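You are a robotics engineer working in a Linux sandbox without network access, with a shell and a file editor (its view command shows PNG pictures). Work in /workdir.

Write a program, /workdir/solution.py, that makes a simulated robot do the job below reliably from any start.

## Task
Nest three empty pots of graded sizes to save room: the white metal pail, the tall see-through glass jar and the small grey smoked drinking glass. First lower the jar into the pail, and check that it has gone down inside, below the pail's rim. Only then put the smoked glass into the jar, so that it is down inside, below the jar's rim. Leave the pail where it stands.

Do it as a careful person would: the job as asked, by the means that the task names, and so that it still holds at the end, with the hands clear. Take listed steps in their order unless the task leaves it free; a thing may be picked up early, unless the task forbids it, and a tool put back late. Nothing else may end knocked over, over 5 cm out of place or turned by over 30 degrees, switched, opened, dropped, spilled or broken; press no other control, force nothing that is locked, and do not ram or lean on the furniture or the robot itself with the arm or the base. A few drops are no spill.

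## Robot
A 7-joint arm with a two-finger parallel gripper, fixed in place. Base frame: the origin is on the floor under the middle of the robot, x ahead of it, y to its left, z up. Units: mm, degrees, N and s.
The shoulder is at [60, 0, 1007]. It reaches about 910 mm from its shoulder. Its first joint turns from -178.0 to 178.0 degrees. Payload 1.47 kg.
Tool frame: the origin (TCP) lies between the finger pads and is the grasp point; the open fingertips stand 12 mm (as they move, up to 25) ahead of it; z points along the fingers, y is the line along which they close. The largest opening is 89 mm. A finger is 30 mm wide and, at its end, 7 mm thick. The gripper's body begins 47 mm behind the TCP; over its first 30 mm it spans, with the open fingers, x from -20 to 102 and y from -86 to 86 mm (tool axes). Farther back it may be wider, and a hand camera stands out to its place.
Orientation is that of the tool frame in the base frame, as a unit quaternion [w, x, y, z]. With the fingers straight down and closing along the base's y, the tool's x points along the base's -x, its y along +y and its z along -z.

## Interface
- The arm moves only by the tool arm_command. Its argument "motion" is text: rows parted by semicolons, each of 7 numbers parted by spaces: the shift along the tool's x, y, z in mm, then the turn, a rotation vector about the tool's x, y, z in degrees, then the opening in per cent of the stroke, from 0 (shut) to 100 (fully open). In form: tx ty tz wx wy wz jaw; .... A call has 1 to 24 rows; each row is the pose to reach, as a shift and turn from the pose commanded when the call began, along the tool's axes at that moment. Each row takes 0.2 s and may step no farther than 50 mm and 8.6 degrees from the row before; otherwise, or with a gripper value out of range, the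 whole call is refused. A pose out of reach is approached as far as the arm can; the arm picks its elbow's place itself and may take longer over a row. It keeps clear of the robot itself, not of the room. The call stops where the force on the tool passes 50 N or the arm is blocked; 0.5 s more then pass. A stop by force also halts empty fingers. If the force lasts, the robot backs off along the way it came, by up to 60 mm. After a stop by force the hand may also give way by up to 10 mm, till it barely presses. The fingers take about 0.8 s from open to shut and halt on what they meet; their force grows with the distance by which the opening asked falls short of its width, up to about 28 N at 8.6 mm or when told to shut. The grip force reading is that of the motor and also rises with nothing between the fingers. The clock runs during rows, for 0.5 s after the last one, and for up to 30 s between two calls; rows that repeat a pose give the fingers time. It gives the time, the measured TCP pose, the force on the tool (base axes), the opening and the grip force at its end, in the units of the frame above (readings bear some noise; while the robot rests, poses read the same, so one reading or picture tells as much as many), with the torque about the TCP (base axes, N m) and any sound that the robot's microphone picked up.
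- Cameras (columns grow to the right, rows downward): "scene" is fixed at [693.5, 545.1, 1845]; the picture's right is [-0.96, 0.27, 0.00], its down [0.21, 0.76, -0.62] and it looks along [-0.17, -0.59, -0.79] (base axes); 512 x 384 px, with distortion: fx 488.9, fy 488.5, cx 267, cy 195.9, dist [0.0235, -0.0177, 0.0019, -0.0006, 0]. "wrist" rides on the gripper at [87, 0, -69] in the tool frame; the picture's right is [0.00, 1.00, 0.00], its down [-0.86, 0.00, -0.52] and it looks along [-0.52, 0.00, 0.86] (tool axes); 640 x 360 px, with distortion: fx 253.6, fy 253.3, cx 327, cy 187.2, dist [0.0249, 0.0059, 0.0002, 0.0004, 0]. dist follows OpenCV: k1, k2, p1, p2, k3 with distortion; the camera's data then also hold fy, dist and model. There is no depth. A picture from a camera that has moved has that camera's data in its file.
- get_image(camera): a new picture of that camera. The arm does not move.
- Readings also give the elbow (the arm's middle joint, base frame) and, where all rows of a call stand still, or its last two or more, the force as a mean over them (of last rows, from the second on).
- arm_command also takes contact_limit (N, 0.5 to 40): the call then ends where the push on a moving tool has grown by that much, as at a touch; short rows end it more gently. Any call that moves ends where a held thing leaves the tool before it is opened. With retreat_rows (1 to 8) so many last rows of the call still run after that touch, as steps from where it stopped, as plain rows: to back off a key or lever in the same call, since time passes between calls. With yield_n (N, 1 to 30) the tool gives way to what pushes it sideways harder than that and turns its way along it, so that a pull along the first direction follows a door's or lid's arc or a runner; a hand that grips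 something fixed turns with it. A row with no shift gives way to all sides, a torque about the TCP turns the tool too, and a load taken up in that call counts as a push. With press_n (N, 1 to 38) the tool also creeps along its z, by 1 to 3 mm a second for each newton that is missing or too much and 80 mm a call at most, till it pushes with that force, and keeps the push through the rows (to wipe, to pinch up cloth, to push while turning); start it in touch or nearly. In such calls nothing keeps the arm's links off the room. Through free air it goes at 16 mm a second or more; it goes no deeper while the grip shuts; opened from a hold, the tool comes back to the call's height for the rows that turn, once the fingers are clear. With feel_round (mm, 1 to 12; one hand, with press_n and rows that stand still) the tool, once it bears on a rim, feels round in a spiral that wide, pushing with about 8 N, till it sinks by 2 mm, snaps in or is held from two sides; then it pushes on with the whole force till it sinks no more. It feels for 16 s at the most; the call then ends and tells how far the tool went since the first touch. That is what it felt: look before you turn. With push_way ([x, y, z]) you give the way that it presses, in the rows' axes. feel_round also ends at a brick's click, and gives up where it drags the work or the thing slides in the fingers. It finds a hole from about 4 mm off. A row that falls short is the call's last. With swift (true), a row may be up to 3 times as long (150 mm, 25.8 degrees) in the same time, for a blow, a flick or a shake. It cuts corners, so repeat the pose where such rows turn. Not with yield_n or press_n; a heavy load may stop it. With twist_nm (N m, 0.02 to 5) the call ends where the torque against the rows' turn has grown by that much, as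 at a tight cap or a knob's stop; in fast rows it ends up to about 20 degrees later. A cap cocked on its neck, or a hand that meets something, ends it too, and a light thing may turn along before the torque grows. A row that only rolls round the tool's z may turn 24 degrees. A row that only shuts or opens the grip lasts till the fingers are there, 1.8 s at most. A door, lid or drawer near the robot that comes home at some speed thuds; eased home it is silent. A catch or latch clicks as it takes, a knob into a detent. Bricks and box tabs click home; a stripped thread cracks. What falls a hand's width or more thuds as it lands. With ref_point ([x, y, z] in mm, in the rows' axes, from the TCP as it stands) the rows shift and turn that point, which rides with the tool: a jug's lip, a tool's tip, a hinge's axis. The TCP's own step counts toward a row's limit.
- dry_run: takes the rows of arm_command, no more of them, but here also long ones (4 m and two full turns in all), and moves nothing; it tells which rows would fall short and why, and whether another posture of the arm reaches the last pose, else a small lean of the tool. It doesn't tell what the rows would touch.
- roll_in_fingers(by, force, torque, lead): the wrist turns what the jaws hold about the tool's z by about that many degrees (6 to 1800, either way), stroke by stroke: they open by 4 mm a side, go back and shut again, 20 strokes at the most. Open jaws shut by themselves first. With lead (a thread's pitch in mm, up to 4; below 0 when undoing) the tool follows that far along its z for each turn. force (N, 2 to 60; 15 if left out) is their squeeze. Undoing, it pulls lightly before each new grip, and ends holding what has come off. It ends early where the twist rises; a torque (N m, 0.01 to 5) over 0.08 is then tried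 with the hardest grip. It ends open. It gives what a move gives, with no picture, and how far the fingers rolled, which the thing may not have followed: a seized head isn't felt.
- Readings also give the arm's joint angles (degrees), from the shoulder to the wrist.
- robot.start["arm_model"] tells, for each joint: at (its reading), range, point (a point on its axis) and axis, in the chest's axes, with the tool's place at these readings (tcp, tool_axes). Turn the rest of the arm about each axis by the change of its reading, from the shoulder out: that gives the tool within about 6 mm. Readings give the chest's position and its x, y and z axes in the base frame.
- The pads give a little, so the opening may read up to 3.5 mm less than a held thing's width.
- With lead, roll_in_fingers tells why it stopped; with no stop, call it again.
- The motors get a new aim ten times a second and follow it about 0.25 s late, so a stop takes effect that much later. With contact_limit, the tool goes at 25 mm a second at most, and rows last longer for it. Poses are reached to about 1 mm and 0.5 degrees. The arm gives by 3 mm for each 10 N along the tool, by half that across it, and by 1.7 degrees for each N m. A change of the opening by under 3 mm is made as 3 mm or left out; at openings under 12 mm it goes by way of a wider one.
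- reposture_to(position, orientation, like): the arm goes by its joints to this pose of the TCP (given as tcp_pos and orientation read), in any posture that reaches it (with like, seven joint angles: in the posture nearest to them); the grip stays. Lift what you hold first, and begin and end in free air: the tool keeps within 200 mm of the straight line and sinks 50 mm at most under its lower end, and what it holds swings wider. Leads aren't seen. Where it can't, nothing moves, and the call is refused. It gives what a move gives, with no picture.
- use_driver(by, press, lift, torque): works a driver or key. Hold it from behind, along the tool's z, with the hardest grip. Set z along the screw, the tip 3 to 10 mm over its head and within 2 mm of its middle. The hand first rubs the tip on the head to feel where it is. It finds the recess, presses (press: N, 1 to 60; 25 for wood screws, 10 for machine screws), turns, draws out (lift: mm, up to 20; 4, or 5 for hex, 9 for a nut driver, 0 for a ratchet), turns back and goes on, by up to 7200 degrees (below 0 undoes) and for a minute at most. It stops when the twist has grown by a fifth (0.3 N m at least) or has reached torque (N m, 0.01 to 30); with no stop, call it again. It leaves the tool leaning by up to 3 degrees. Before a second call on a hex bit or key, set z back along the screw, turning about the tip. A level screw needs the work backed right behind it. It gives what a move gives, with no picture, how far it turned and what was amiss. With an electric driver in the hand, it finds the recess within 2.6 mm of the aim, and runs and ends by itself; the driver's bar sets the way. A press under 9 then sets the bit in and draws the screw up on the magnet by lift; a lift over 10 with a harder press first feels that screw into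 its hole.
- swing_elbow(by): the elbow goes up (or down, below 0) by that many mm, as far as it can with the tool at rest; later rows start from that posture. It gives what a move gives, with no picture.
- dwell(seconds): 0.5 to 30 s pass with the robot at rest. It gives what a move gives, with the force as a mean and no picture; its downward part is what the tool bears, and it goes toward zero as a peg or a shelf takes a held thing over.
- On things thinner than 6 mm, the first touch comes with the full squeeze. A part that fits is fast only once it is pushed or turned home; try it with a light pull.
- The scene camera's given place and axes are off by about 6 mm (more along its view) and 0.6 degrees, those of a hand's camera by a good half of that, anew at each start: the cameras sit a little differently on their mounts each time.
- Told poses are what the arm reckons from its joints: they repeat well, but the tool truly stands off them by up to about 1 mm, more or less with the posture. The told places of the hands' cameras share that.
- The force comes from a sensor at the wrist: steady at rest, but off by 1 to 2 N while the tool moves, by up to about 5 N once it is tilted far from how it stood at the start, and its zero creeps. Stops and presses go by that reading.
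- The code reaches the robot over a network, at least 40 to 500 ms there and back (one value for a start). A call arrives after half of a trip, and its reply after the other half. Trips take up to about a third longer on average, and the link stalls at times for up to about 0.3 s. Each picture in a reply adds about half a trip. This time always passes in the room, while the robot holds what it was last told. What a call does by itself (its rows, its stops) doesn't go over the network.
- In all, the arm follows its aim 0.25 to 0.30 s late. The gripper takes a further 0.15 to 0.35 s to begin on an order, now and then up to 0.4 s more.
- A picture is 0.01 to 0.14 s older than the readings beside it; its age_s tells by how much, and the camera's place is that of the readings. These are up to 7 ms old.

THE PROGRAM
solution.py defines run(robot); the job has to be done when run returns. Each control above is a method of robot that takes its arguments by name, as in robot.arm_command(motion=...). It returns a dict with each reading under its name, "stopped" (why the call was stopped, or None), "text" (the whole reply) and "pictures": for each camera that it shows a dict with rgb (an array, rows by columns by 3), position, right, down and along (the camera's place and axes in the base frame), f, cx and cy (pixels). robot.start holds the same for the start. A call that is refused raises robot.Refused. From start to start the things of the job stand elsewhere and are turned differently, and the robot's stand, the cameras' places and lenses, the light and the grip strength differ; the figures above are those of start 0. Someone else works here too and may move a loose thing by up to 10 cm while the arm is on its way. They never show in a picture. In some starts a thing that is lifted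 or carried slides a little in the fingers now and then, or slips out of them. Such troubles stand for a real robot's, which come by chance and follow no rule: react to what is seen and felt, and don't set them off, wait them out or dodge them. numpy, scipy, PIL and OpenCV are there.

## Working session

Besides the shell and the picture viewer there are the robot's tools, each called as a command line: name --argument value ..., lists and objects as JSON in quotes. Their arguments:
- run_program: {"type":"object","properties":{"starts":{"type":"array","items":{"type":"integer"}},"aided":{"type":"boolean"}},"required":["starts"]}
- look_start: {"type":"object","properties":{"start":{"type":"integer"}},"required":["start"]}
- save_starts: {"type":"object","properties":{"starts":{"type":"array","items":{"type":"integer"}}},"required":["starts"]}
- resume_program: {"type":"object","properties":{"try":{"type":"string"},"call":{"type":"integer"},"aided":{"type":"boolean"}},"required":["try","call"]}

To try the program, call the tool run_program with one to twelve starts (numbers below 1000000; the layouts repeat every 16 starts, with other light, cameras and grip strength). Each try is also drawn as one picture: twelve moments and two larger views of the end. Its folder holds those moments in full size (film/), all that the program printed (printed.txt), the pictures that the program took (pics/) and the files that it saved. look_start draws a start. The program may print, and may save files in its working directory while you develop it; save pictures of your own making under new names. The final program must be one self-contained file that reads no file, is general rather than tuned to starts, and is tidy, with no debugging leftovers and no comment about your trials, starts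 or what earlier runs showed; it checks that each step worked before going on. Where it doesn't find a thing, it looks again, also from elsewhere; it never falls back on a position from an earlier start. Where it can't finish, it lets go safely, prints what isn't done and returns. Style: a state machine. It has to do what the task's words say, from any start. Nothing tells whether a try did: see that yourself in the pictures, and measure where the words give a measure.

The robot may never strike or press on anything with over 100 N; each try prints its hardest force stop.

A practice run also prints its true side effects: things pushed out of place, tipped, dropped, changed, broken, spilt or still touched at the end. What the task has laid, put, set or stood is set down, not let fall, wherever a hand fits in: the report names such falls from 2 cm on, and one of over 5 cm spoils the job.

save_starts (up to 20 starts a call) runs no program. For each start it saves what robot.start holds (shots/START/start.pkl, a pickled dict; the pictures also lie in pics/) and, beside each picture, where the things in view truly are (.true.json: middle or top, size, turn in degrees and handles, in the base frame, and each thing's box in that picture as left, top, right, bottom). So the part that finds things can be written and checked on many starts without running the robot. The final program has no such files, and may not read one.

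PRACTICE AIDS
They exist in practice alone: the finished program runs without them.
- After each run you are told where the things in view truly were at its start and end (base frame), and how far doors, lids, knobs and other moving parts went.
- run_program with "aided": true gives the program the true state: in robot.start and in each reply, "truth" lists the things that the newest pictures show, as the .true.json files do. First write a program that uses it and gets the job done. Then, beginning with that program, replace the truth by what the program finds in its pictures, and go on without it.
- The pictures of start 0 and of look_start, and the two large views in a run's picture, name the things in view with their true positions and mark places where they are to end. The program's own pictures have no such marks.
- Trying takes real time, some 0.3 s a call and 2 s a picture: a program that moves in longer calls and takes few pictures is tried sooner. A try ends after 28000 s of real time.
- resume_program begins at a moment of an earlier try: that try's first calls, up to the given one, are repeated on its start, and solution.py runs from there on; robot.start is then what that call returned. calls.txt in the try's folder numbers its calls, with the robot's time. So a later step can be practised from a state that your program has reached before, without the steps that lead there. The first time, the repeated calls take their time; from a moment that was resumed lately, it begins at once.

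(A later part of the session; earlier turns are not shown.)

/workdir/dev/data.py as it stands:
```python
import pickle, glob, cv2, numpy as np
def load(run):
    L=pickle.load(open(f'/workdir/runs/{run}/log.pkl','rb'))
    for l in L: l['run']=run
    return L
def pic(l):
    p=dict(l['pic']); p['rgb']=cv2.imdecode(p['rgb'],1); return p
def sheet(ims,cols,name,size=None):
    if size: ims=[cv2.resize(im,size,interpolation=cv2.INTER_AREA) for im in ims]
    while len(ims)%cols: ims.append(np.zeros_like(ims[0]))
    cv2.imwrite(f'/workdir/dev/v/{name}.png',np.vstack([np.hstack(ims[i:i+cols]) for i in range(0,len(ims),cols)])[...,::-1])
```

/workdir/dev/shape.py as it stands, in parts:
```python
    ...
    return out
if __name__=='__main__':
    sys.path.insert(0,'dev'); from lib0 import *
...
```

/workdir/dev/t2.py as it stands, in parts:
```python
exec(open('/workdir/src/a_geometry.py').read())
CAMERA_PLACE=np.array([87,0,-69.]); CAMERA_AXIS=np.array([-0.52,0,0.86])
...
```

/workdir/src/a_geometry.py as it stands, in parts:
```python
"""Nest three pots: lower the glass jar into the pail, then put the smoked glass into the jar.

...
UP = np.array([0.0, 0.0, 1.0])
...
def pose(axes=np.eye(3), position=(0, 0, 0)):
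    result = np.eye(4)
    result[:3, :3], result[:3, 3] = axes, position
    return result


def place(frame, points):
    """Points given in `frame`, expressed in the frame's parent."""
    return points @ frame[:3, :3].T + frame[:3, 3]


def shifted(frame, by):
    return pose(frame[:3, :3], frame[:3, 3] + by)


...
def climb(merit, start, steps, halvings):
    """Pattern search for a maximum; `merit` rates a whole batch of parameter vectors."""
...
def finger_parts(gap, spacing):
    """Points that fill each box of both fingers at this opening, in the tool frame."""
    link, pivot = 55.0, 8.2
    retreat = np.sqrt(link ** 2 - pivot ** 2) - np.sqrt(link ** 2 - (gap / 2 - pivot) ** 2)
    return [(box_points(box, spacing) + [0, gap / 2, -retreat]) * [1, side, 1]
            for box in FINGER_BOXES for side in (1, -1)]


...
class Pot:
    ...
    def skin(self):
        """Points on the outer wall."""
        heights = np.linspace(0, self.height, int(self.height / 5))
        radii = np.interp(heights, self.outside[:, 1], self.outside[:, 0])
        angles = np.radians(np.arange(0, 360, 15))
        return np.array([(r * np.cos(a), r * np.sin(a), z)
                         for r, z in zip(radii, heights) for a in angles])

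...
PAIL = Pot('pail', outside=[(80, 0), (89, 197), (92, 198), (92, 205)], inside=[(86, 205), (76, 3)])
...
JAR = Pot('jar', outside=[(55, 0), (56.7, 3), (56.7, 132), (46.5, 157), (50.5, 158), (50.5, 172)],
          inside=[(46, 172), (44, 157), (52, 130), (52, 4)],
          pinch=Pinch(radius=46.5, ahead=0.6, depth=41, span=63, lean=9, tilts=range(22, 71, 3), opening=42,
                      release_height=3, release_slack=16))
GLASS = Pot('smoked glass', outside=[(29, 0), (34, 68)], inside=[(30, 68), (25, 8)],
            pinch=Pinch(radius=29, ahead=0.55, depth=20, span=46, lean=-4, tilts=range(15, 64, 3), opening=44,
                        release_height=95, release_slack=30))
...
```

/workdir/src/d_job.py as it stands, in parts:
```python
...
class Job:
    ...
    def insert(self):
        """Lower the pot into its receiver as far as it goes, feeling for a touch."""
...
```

View /workdir/dev/v/a.png

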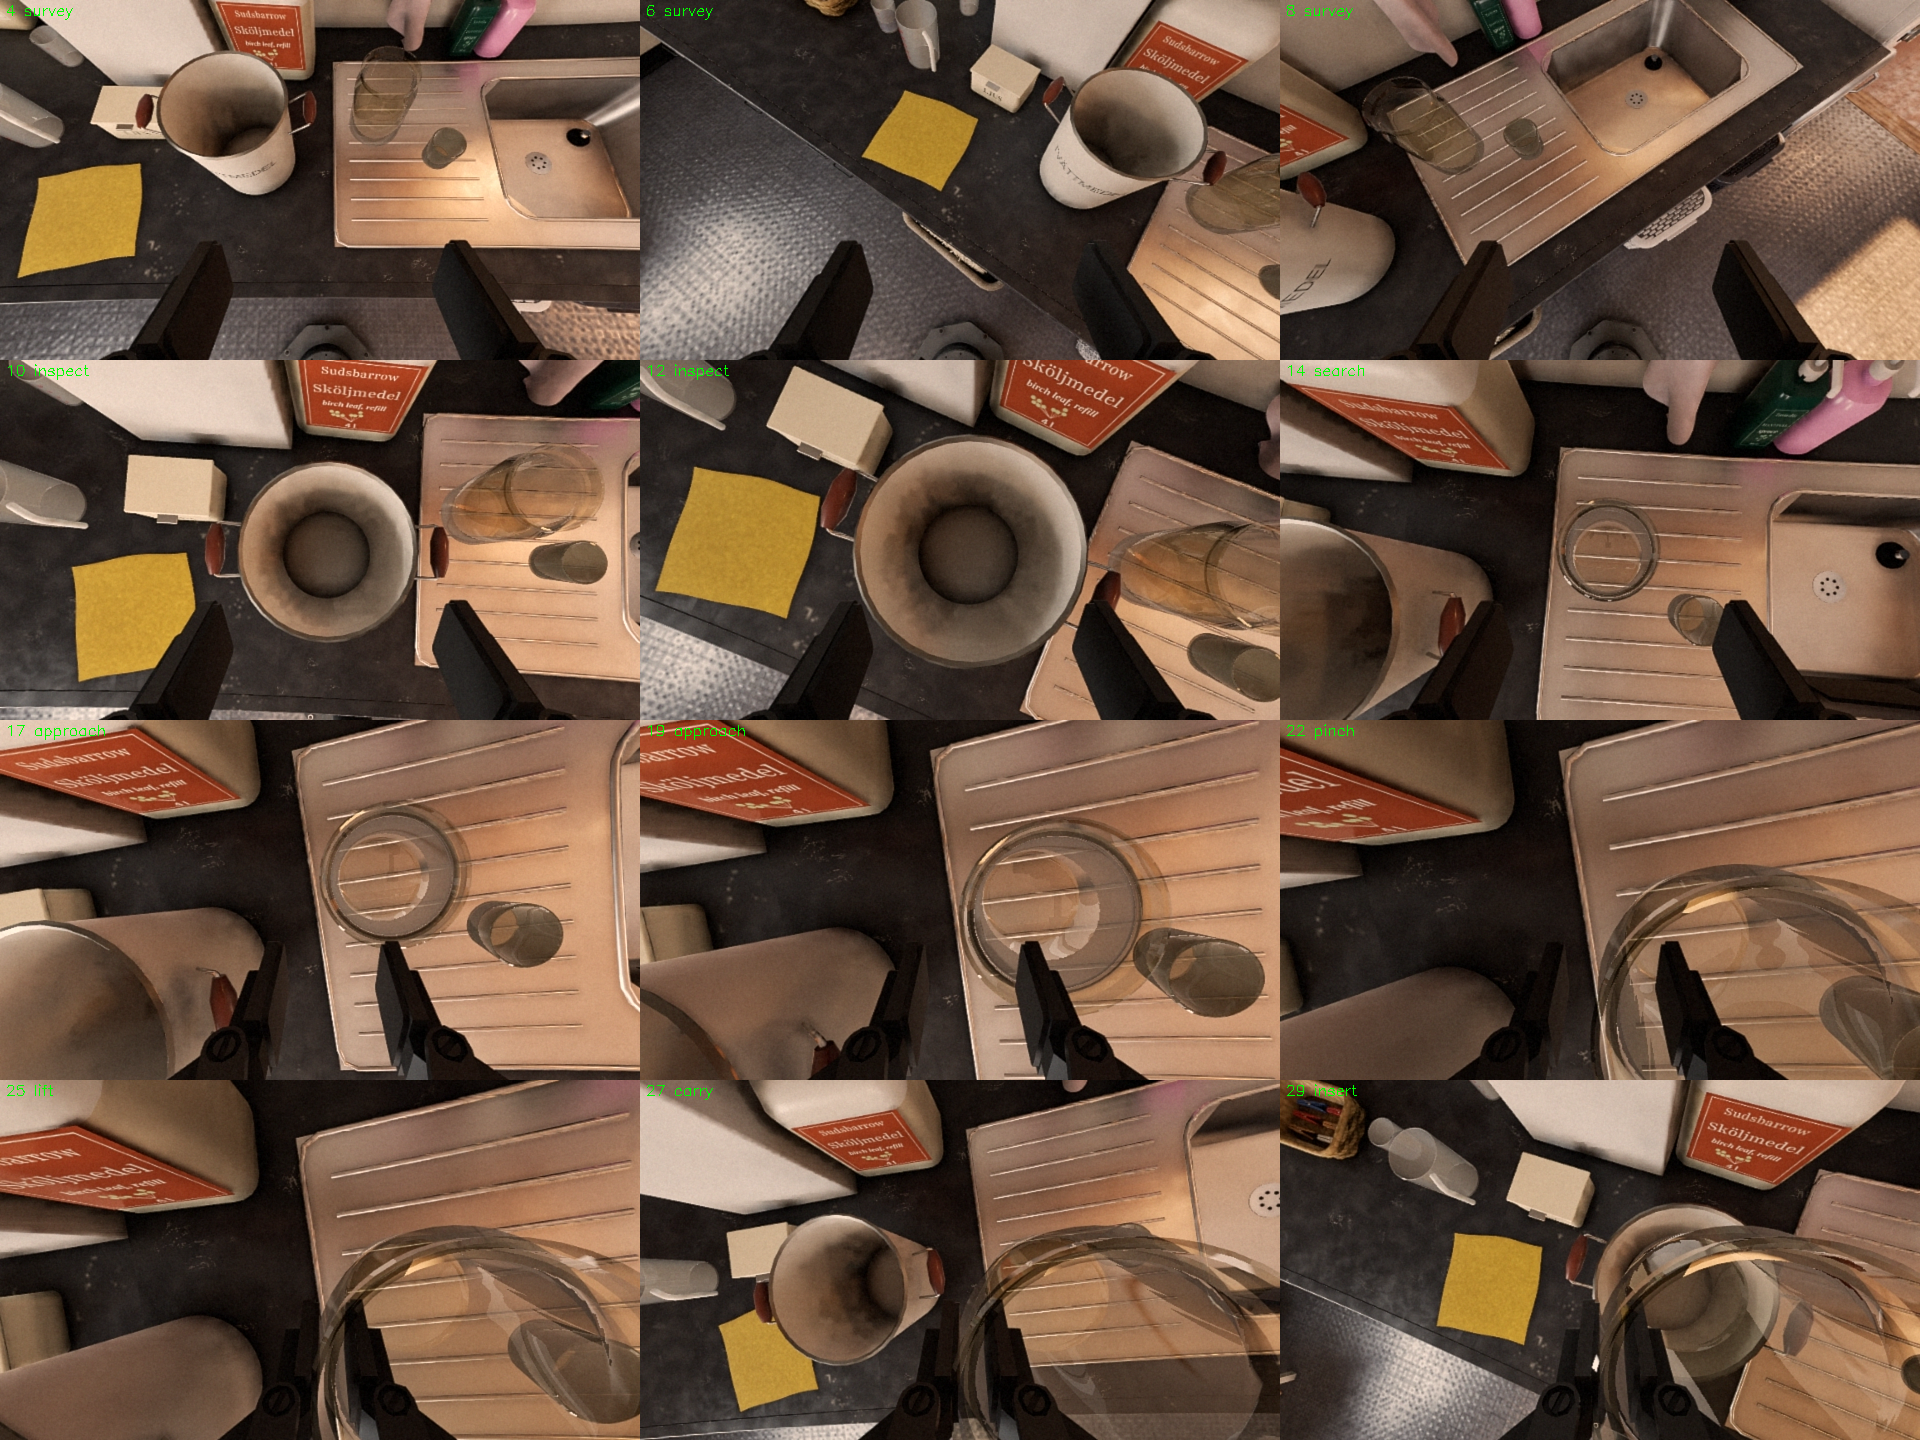

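View /workdir/dev/v/b.png

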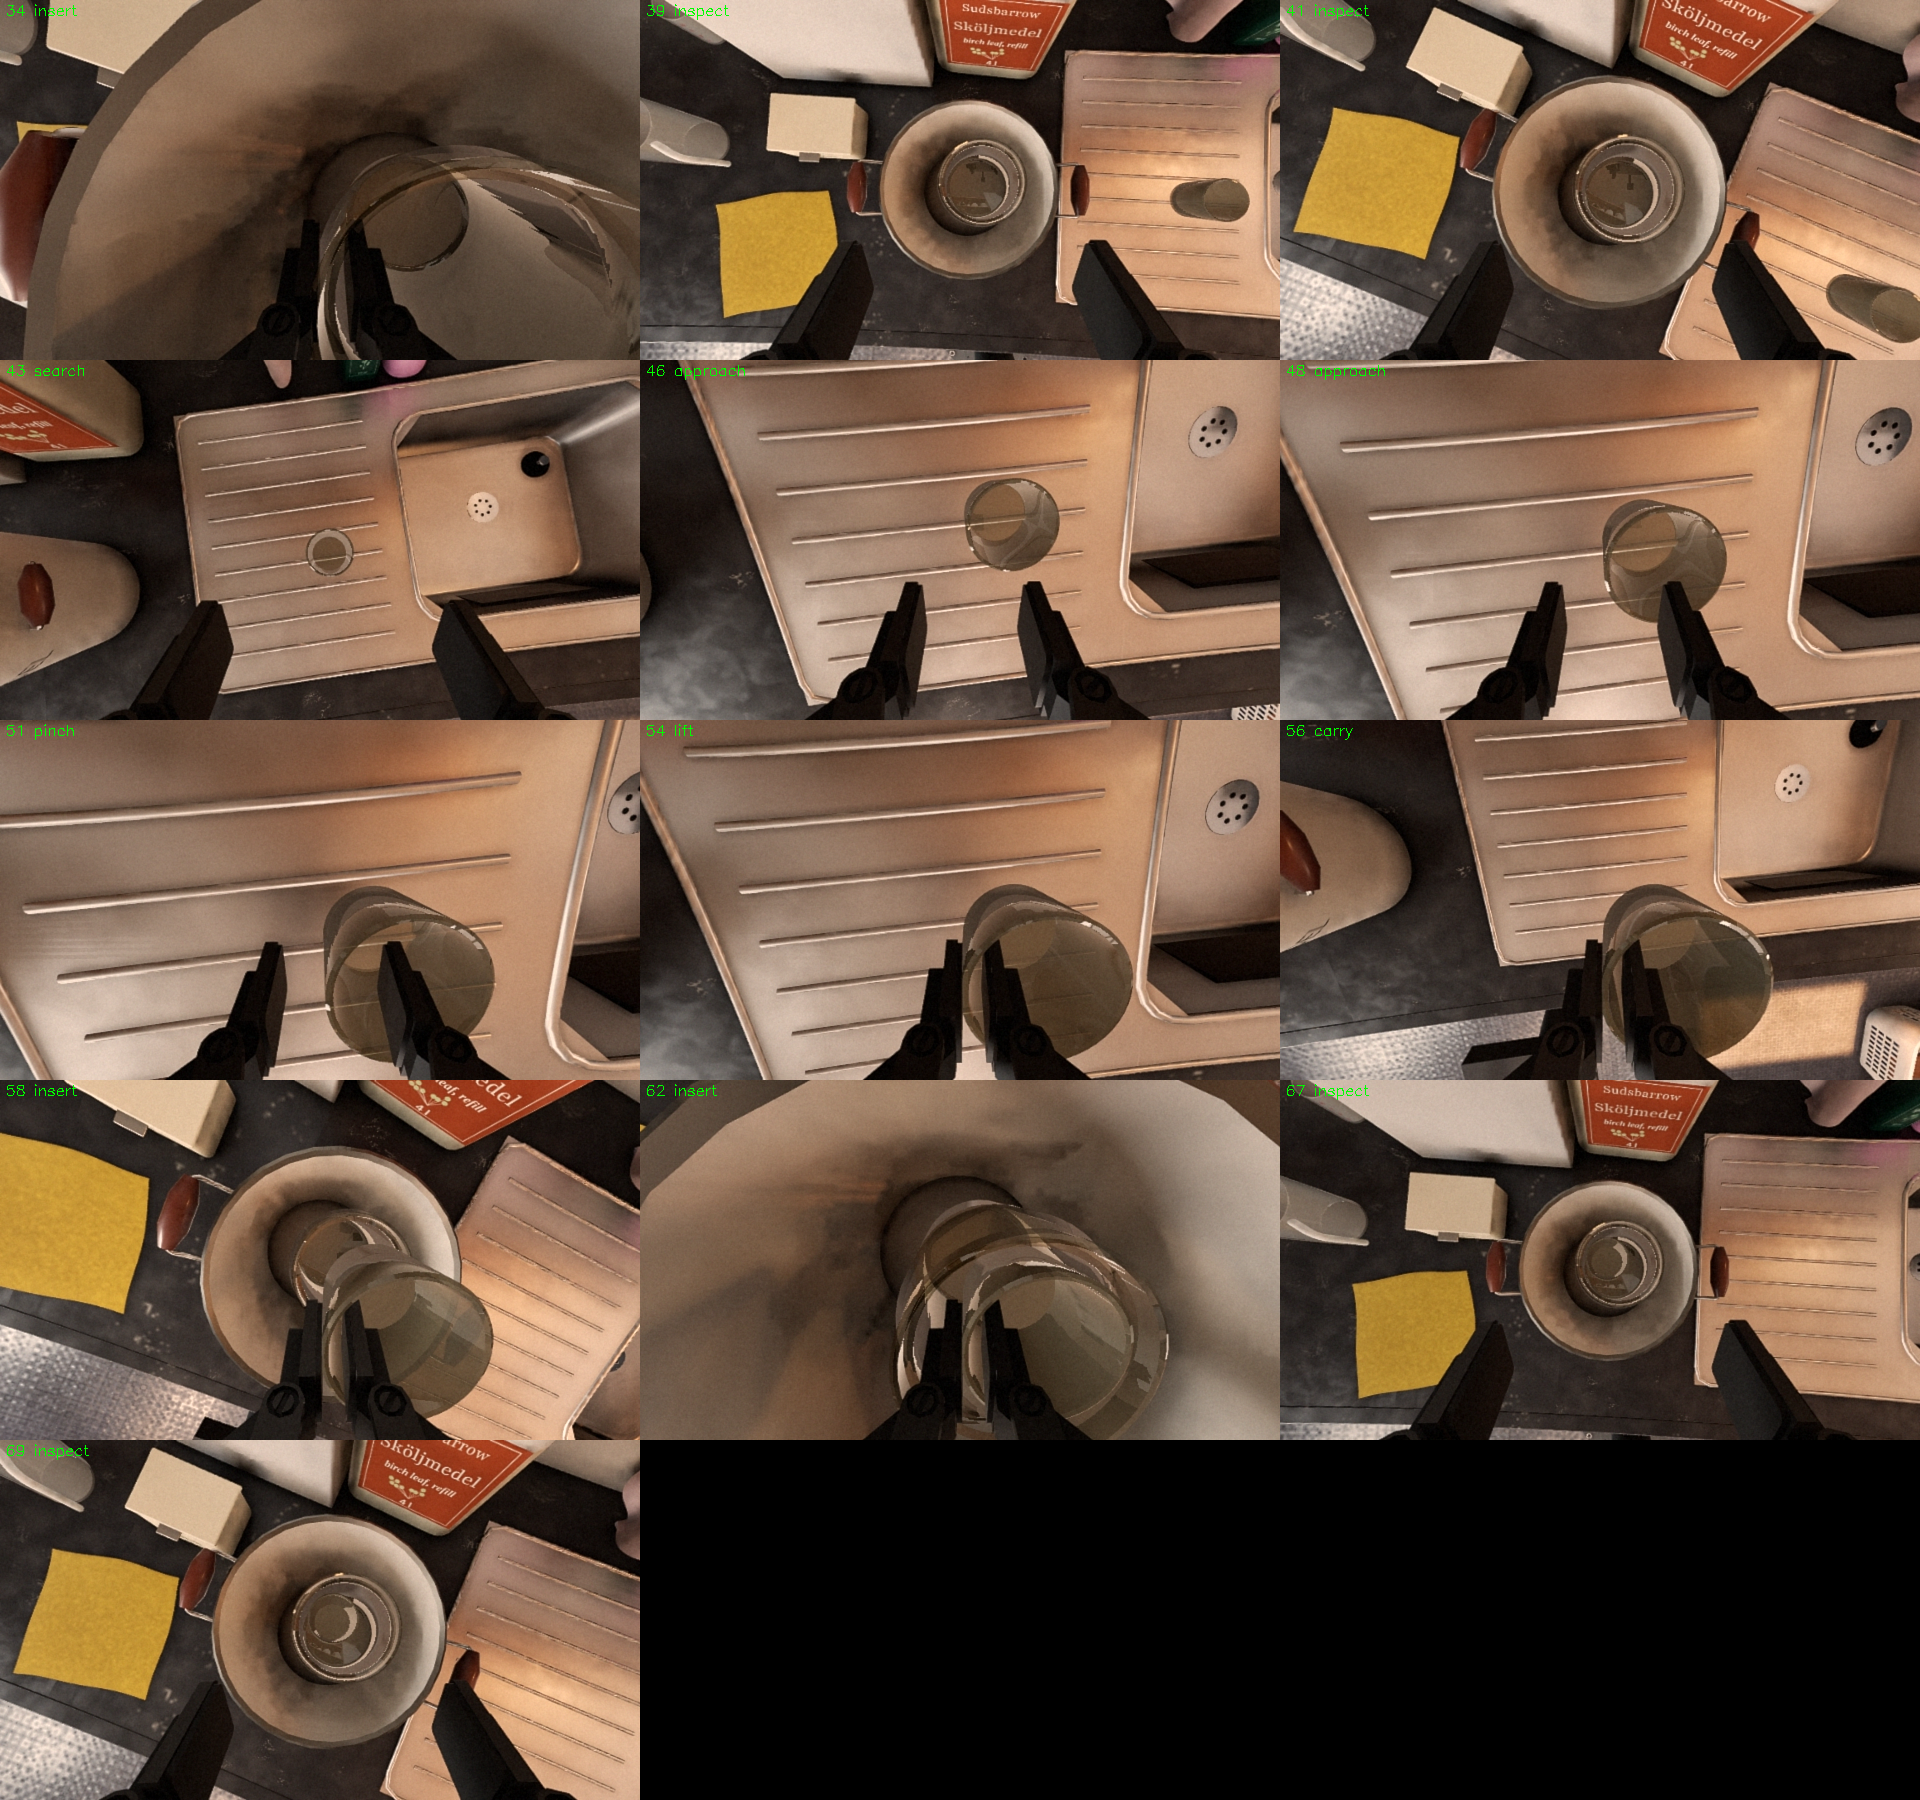

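```bash
cd /workdir; python3 - <<'E'
import sys; sys.path.insert(0,'dev')
from data import *
exec(open('src/a_geometry.py').read())
ims=[]
for run in ['015_start0','015_start1','015_start4','015_start7','016_start11','016_start15']:
    L=[l for l in load(run) if l['cam']=='wrist' and l['gap']>85][:6]
    p=pic(L[0])
    K=np.array([[p['f'],0,p['cx']],[0,p['fy'],p['cy']],[0,0,1]])
    mx=np.max([cv2.undistort(pic(l)['rgb'],K,np.array(p['dist'])) for l in L],axis=0)
    mx=(255*(mx/255.)**0.5).astype(np.uint8)
    big=cv2.resize(mx[220:360,110:540],None,fx=4,fy=4,interpolation=cv2.INTER_CUBIC)
    A=np.array([p['right'],p['down'],p['along']]); T=L[0]['pose']
    print(run,p['f'],np.round(place(inv(T),np.array(p['position'])),1),np.round(A@T[:3,:3],3).tolist(),L[0]['gap'])
    for part in finger_parts(L[0]['gap'],100)[:4]:
        q=(place(T,part)-p['position'])@A.T; uv=q[:,:2]/q[:,2:]*[p['f'],p['fy']]+[p['cx'],p['cy']]
        for u in uv: cv2.circle(big,tuple(np.round((u-[110,220]+0.5)*4).astype(int).tolist()),3,(0,255,0),-1)
    ims.append(big)
sheet(ims[:3],1,'a')
E
```

```text
015_start0 253.6 [ 85.4   0.3 -68.8] [[-0.003, 1.0, 0.0], [-0.856, -0.003, -0.517], [-0.517, -0.002, 0.856]] 88.8
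015_start1 253.6 [ 86.    0.2 -69. ] [[-0.0, 1.0, 0.001], [-0.855, -0.0, -0.518], [-0.518, -0.001, 0.855]] 88.8
015_start4 253.6 [ 86.6  -0.8 -68.6] [[0.001, 1.0, -0.001], [-0.856, 0.0, -0.517], [-0.517, 0.002, 0.856]] 88.8
015_start7 253.6 [ 86.    0.2 -68.1] [[-0.001, 1.0, 0.001], [-0.856, -0.0, -0.517], [-0.517, -0.001, 0.856]] 88.8
016_start11 253.6 [ 86.2   0.5 -68.1] [[0.0, 1.0, 0.0], [-0.855, 0.0, -0.518], [-0.518, -0.0, 0.855]] 88.7
016_start15 253.6 [ 86.1   0.5 -69.5] [[0.001, 1.0, -0.001], [-0.856, 0.0, -0.516], [-0.516, 0.001, 0.856]] 88.9
```

View /workdir/dev/v/a.png

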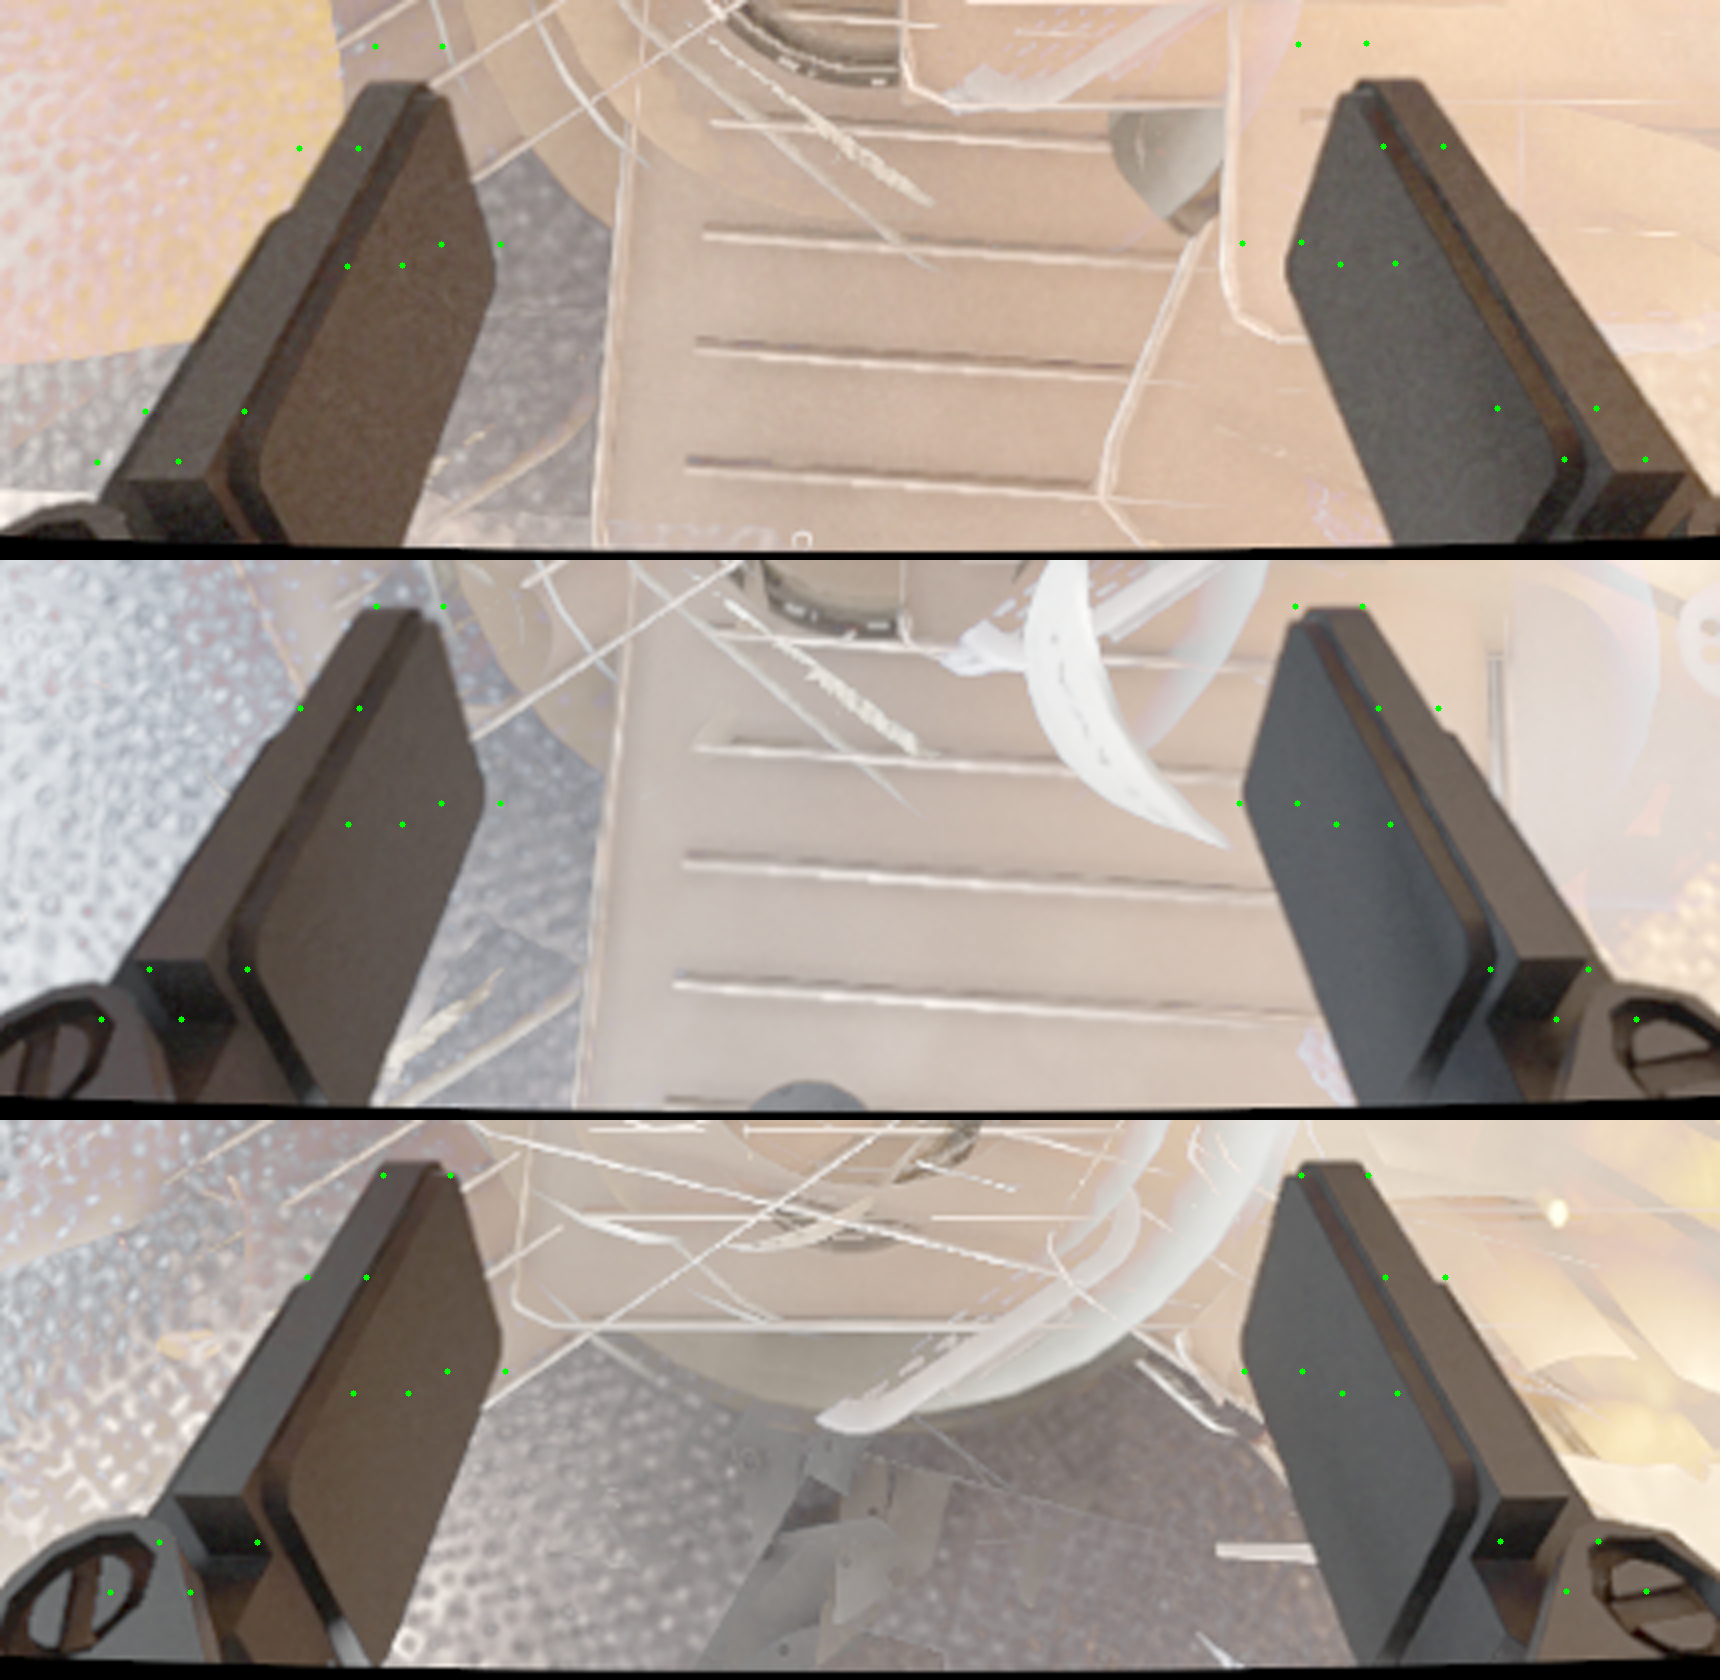

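```bash
cd /workdir; cat > dev/vis0.py <<'E'
import sys; sys.path.insert(0,'/workdir/dev')
from data import *
exec(open('/workdir/src/a_geometry.py').read())
RUNS=['014_start3']+[f'015_start{s}' for s in (0,1,2,4,5,6,7,8)]+[f'016_start{s}' for s in (5,9,10,11,12,13,14,15)]
CAMERA_PLACE=np.array([87,0,-69.])
MOUNT=pose(np.array([[0,1,0],[-0.8558,0,-0.5173],[-0.5173,0,0.8558]]).T,CAMERA_PLACE)
KEY={'pail':'pail','jar':'jar','smoked glass':'smoked'}
def tfoot(l,pot):
    for t in l['truth'] or []:
        if KEY[pot.name] in t['name']: return np.array(t['centre'])-UP*pot.height/2, t.get('tilt',0)
    return None,None
def edge_field(rgb, s1=0.8, s2=0.7, s3=3.0, eps=0.012):
    im=cv2.GaussianBlur(np.log(rgb.astype(np.float32)+20),(0,0),s1)
    gx,gy=cv2.Sobel(im,-1,1,0,scale=1/8),cv2.Sobel(im,-1,0,1,scale=1/8)
    J=np.dstack([(gx*gx-gy*gy).mean(2),(2*gx*gy).mean(2),(gx*gx+gy*gy).mean(2)])
    J=cv2.GaussianBlur(J,(0,0),s2)
    a=J[...,:2]/(J[...,2:]+eps**2)**0.5
    wide=cv2.GaussianBlur(np.sqrt(J[...,2]),(0,0),s3)[...,None]
    return a/(wide+eps)
class V:
    def __init__(s,l,shift=(0,0,0),**kw):
        p=pic(l); s.l=l
        s.K=np.array([[p['f'],0,p['cx']],[0,p['fy'],p['cy']],[0,0,1]])
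        s.rgb=cv2.undistort(p['rgb'],s.K,np.array(p['dist']))
        ok=cv2.undistort(np.ones(s.rgb.shape[:2],np.uint8)*255,s.K,np.array(p['dist']))
        s.cam=pose(np.array([p['right'],p['down'],p['along']]).T,p['position'])
        s.hand=s.cam@inv(MOUNT)
        ok=(ok>250).astype(np.uint8)
        if l['cam']=='wrist':
            s.cam=shifted(s.cam,s.hand[:3,:3]@np.array(shift))
            for part in finger_parts(l['gap'],100):
                cv2.fillConvexPoly(ok,cv2.convexHull(np.round(s.pix(place(s.hand,part))).astype(np.int32)),0)
        ok=cv2.erode(ok,np.ones((7,7),np.uint8),borderValue=0).astype(np.float32)[...,None]
        s.field=np.dstack([edge_field(s.rgb,**kw)*ok,ok])
    def pix(s,P):
        q=place(inv(s.cam),P); return q[...,:2]/q[...,2:]*[s.K[0,0],s.K[1,1]]+s.K[:2,2]
    def support(s,P,T):
        q=place(inv(s.cam),P); t=T@s.cam[:3,:3]
        xy=q[...,:2]/np.maximum(q[...,2:],1); d=t[...,:2]-xy*t[...,2:]
        uv=(xy*[s.K[0,0],s.K[1,1]]+s.K[:2,2]).astype(np.float32)
        f=cv2.remap(s.field,uv,None,cv2.INTER_LINEAR)
        du,dv=d[...,0],d[...,1]
        return (f[...,0]*(dv*dv-du*du)-2*f[...,1]*du*dv)/(du*du+dv*dv+1e-9),f[...,2]
FOUT=[((15.5,2,25),(15.5,6.5,25),(0,0,1)),((15.5,7,24),(15.5,7,14),(0,1,0)),((9,13,15),(9,13,-8),(0,1,0)),((12,0,23.7),(-12,0,23.7),(0,-1,0)),((-15,0,20),(-15,0,-5),(0,-1,0))]
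def finger_fit(views,outline=FOUT):
    v=views[0]; gap=v.l['gap']
    im=np.log(np.max([w.rgb.mean(2) for w in views],axis=0)+10).astype(np.float32)
    ret=np.sqrt(55**2-8.2**2)-np.sqrt(55**2-(gap/2-8.2)**2)
    P=np.vstack([(np.linspace(a,b,10)+[0,gap/2,-ret])*[1,s,1] for a,b,n in outline for s in (1,-1)])
    N=np.vstack([np.tile(np.array(n)*[1,s,1],(10,1)) for a,b,n in outline for s in (1,-1)])
    def merit(tr,w):
        def at(Q):
            q=(Q[None]-tr[:,None]-CAMERA_PLACE)@MOUNT[:3,:3]
            return cv2.remap(im,(q[...,:2]/q[...,2:]*[v.K[0,0],v.K[1,1]]+v.K[:2,2]).astype(np.float32),None,cv2.INTER_LINEAR,borderMode=cv2.BORDER_REPLICATE)
        return (at(P+N*w)-at(P-N*w)).mean(1)
    b=np.zeros(3)
    for w in (4,2,1,0.5): b,m=climb(lambda t:merit(t,w),b,[w/2]*3,2)
    return b,m
if __name__=='__main__':
    out={}
    for run in RUNS:
        L=[l for l in load(run) if l['cam']=='wrist' and l['gap']>85]
        b,m=finger_fit([V(l) for l in L[:3]]); b2,m2=finger_fit([V(l) for l in L[:6]])
        print(run,np.round(b,1),round(m,2),np.round(b2,1),round(m2,2)); out[run]=b2
    print(np.mean(list(out.values()),0),np.std(list(out.values()),0))
    pickle.dump(out,open('/workdir/dev/shift.pkl','wb'))
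E
python3 dev/vis0.py
```

```text
014_start3 [-0.2  2.6 -7.2] 0.64 [ 0.1  2.6 -6.1] 0.86
015_start0 [-2.7 -2.5  6.9] 0.77 [-2.7 -2.5  6.9] 0.84
015_start1 [-2.2  0.6  1.6] 0.76 [-2.2  0.6  1.2] 0.85
015_start2 [-1.9 -0.6 -3.4] 0.67 [-1.9 -0.6 -3.4] 0.79
015_start4 [-0.8 -0.1 -2.8] 0.84 [-0.8 -0.1 -1.2] 0.87
015_start5 [-1.4 -1.8  2.2] 0.65 [-1.4 -1.8  2.2] 0.69
015_start6 [-3.9 -2.   7.6] 0.69 [-3.8 -2.   7.6] 0.76
015_start7 [-1.2 -2.5 -3.6] 0.46 [-4.4  0.  -0.1] 0.66
015_start8 [4.5 0.5 0.1] 0.62 [4.4 0.6 0.7] 0.72
016_start5 [-1.4 -1.8  2.2] 0.65 [-1.4 -1.8  2.2] 0.69
016_start9 [ 2.4  0.6 -2.3] 0.77 [ 2.3  0.6 -2.6] 0.79
016_start10 [ 3.1  1.8 -0.6] 0.52 [ 3.1  1.8 -0.6] 0.65
016_start11 [-0.2  1.8  5.6] 0.65 [-0.2  1.8  5.6] 0.76
016_start12 [ 0.6 -1.2  2.1] 0.81 [ 0.6 -1.2  2.1] 0.82
016_start13 [ 1.2 -1.5  2.5] 0.64 [ 1.2 -1.5  2.1] 0.76
016_start14 [ 0.4  0.2 -3.2] 0.62 [ 0.4  0.1 -3.2] 0.65
016_start15 [-3.   1.4  5.1] 0.66 [-3.   1.4  5.1] 0.7
[-0.57352941 -0.10661765  1.09191176] [2.35539853 1.47727341 3.69376447]
```

```bash
cd /workdir; cat > dev/vis1.py <<'E'
exec(open('/workdir/dev/vis0.py').read().split("if __name__")[0])
SH=pickle.load(open('/workdir/dev/shift.pkl','rb'))
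ang=np.radians(np.arange(0,360,10)); C=np.c_[np.cos(ang),np.sin(ang),0*ang]; Tn=np.c_[-np.sin(ang),np.cos(ang),0*ang]
grids={'pail':(np.arange(60,100,.5),np.r_[np.arange(-10,20,1.),np.arange(185,215,1.)]),'jar':(np.arange(35,64,.5),np.r_[np.arange(-8,24,1.),np.arange(120,182,1.)]),'smoked glass':(np.arange(18,40,.5),np.r_[np.arange(-8,24,1.),np.arange(55,76,1.)])}
acc={}
for run in RUNS:
    for l in load(run):
        if l['cam']!='wrist' or l['hold'] is not None: continue
        v=V(l,SH[run])
        for pot in (PAIL,JAR,GLASS):
            f,tilt=tfoot(l,pot)
            if f is None or tilt>1 or f[2]>940: continue
            inside=pot is not PAIL and f[2]>928
            d=norm(v.cam[:3,3]-f-UP*pot.height)
            if d>(330 if pot is not PAIL else 450): continue
            rr,zz=grids[pot.name]
            P=(rr[None,:,None,None]*C+zz[:,None,None,None]*UP+f).reshape(-1,36,3)
            s,w=v.support(P,np.broadcast_to(Tn,P.shape))
            a=acc.setdefault((pot.name,inside),[0,0]); a[0]=a[0]+s.sum(1).reshape(len(zz),-1); a[1]=a[1]+w.sum(1).reshape(len(zz),-1)
ims=[]
for (name,inside),(s,w) in sorted(acc.items()):
    m=s/w; rr,zz=grids[name]
    im=cv2.applyColorMap((np.clip(m/m.max(),0,1)*255).astype(np.uint8),cv2.COLORMAP_VIRIDIS)[::-1,:,::-1]
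    im=cv2.resize(im,None,fx=5,fy=8,interpolation=cv2.INTER_NEAREST); big=np.zeros((800,440,3),np.uint8); big[20:20+im.shape[0],30:30+im.shape[1]]=im
    cv2.putText(big,f'{name} {inside} {m.max():.2f}',(30,14),0,.45,(255,255,255),1)
    for i,z in enumerate(zz[::-1]):
        if z%5==0: cv2.putText(big,str(int(z)),(0,28+i*8),0,.35,(255,255,255),1)
    for i,r in enumerate(rr):
        if r%5==0: cv2.putText(big,str(int(r)),(26+i*5,32+im.shape[0]),0,.35,(255,255,255),1)
    ims.append(big)
    pk=(m==ndimage.maximum_filter(m,(5,5)))&(m>0.3*m.max())
    print(name,inside,[(float(rr[j]),float(zz[i]),round(float(m[i,j]),2)) for i,j in zip(*np.nonzero(pk))])
sheet(ims,5,'a')
E
python3 dev/vis1.py
```

```text
jar False [(57.5, -6.0, 0.55), (40.5, 120.0, 0.48), (56.5, 131.0, 0.77), (49.5, 151.0, 0.82), (52.5, 168.0, 0.65)]
jar True [(50.0, 22.0, 0.78), (40.0, 120.0, 0.73), (52.5, 153.0, 0.94), (51.5, 160.0, 0.95), (51.0, 163.0, 0.94), (63.5, 176.0, 0.54), (62.5, 180.0, 0.54)]
pail False [(80.5, -1.0, 0.78), (72.0, 0.0, 0.52), (79.5, 187.0, 0.51), (62.0, 190.0, 0.35), (61.0, 194.0, 0.35), (90.5, 198.0, 0.88), (60.0, 199.0, 0.35), (94.5, 202.0, 1.02), (88.5, 203.0, 0.92), (92.5, 207.0, 1.03), (60.5, 214.0, 0.34)]
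smoked glass False [(30.0, -4.0, 0.64), (25.5, 7.0, 0.4), (25.0, 10.0, 0.4), (25.0, 16.0, 0.4), (33.5, 67.0, 0.87)]
```

View /workdir/dev/v/a.png

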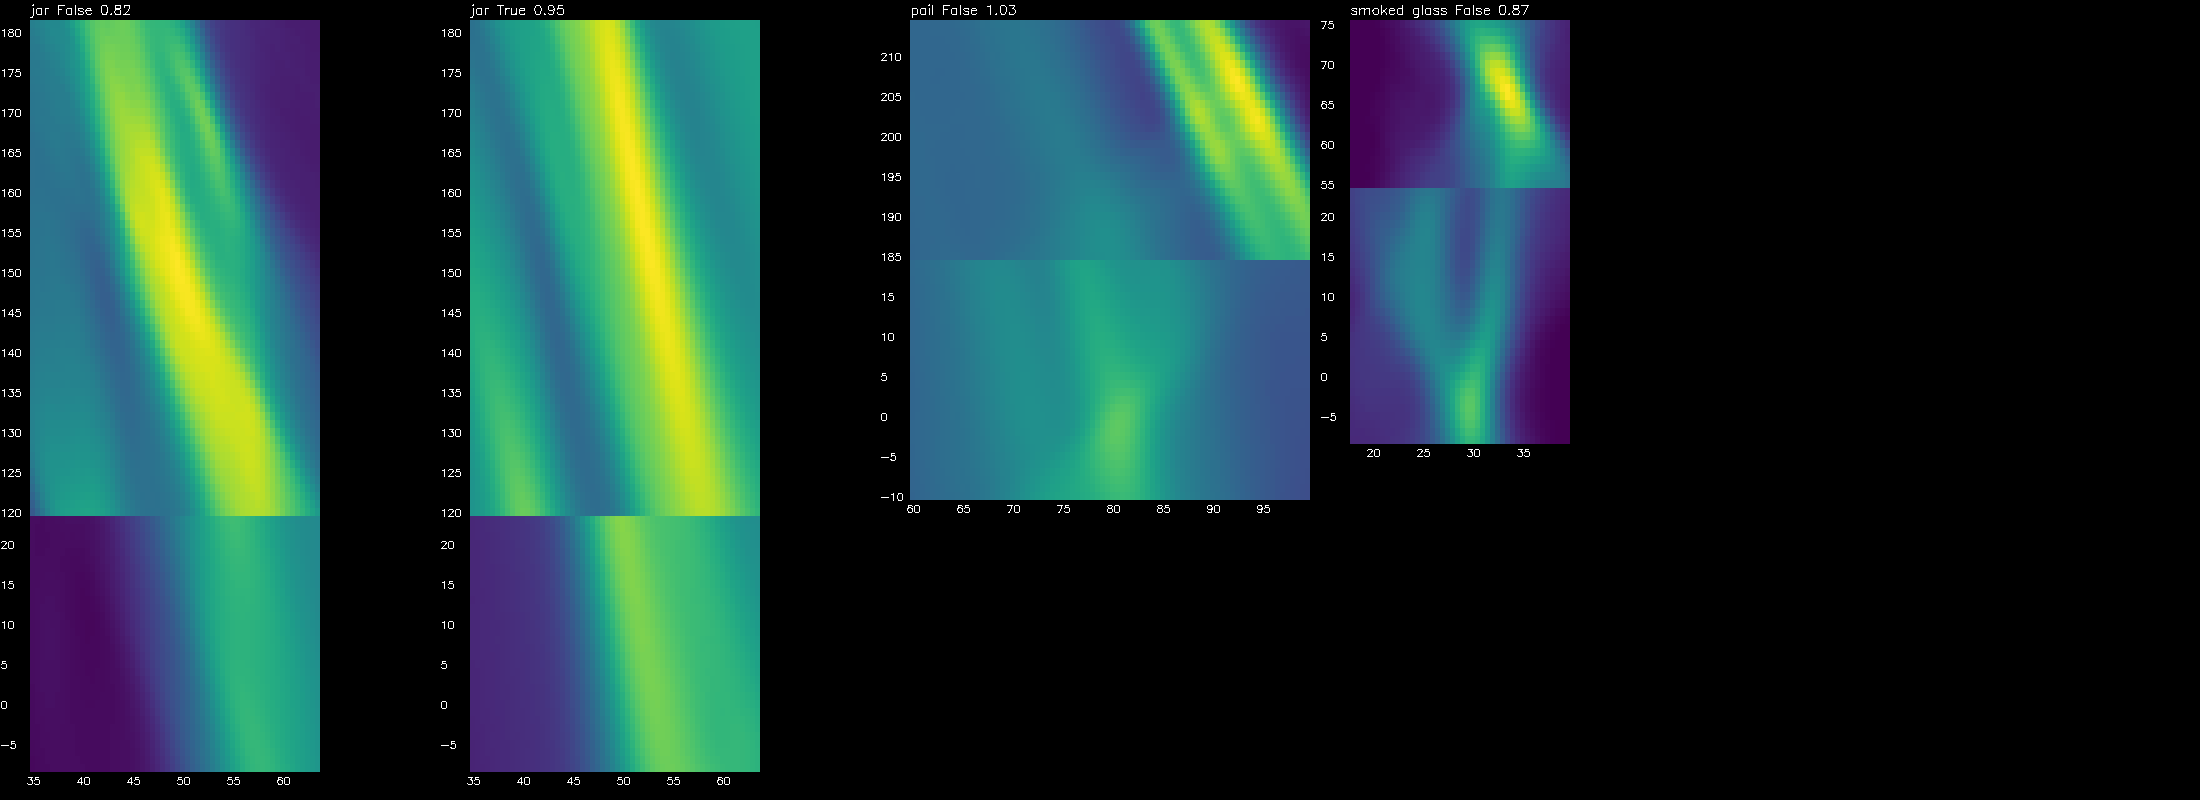

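```bash
cd /workdir; cat > dev/vis2.py <<'E'
exec(open('/workdir/dev/vis0.py').read().split("if __name__")[0])
SH=pickle.load(open('/workdir/dev/shift.pkl','rb'))
ims=[]
for run,ns in (('015_start4',(10,19,25,29)),('016_start13',(4,19,25,29)),('015_start1',(10,19,22,34))):
    for l in load(run):
        if l['n'] not in ns: continue
        v=V(l,SH[run]); f,_=tfoot(l,JAR)
        uv=v.pix(JAR.skin()+f); lo=np.maximum(uv.min(0)-15,0); hi=np.minimum(uv.max(0)+15,[640,360]); c=(lo+hi)/2; h=max(hi-lo)/2
        M=np.array([[250/h,0,250-c[0]*250/h],[0,250/h,250-c[1]*250/h]])
        im=cv2.warpAffine(v.rgb,M,(500,500),flags=cv2.INTER_CUBIC); im=(255*(im/255.)**0.7).astype(np.uint8)
        ims.append(im)
sheet(ims,4,'a')
E
python3 dev/vis2.py
```

```text
(no output)
```

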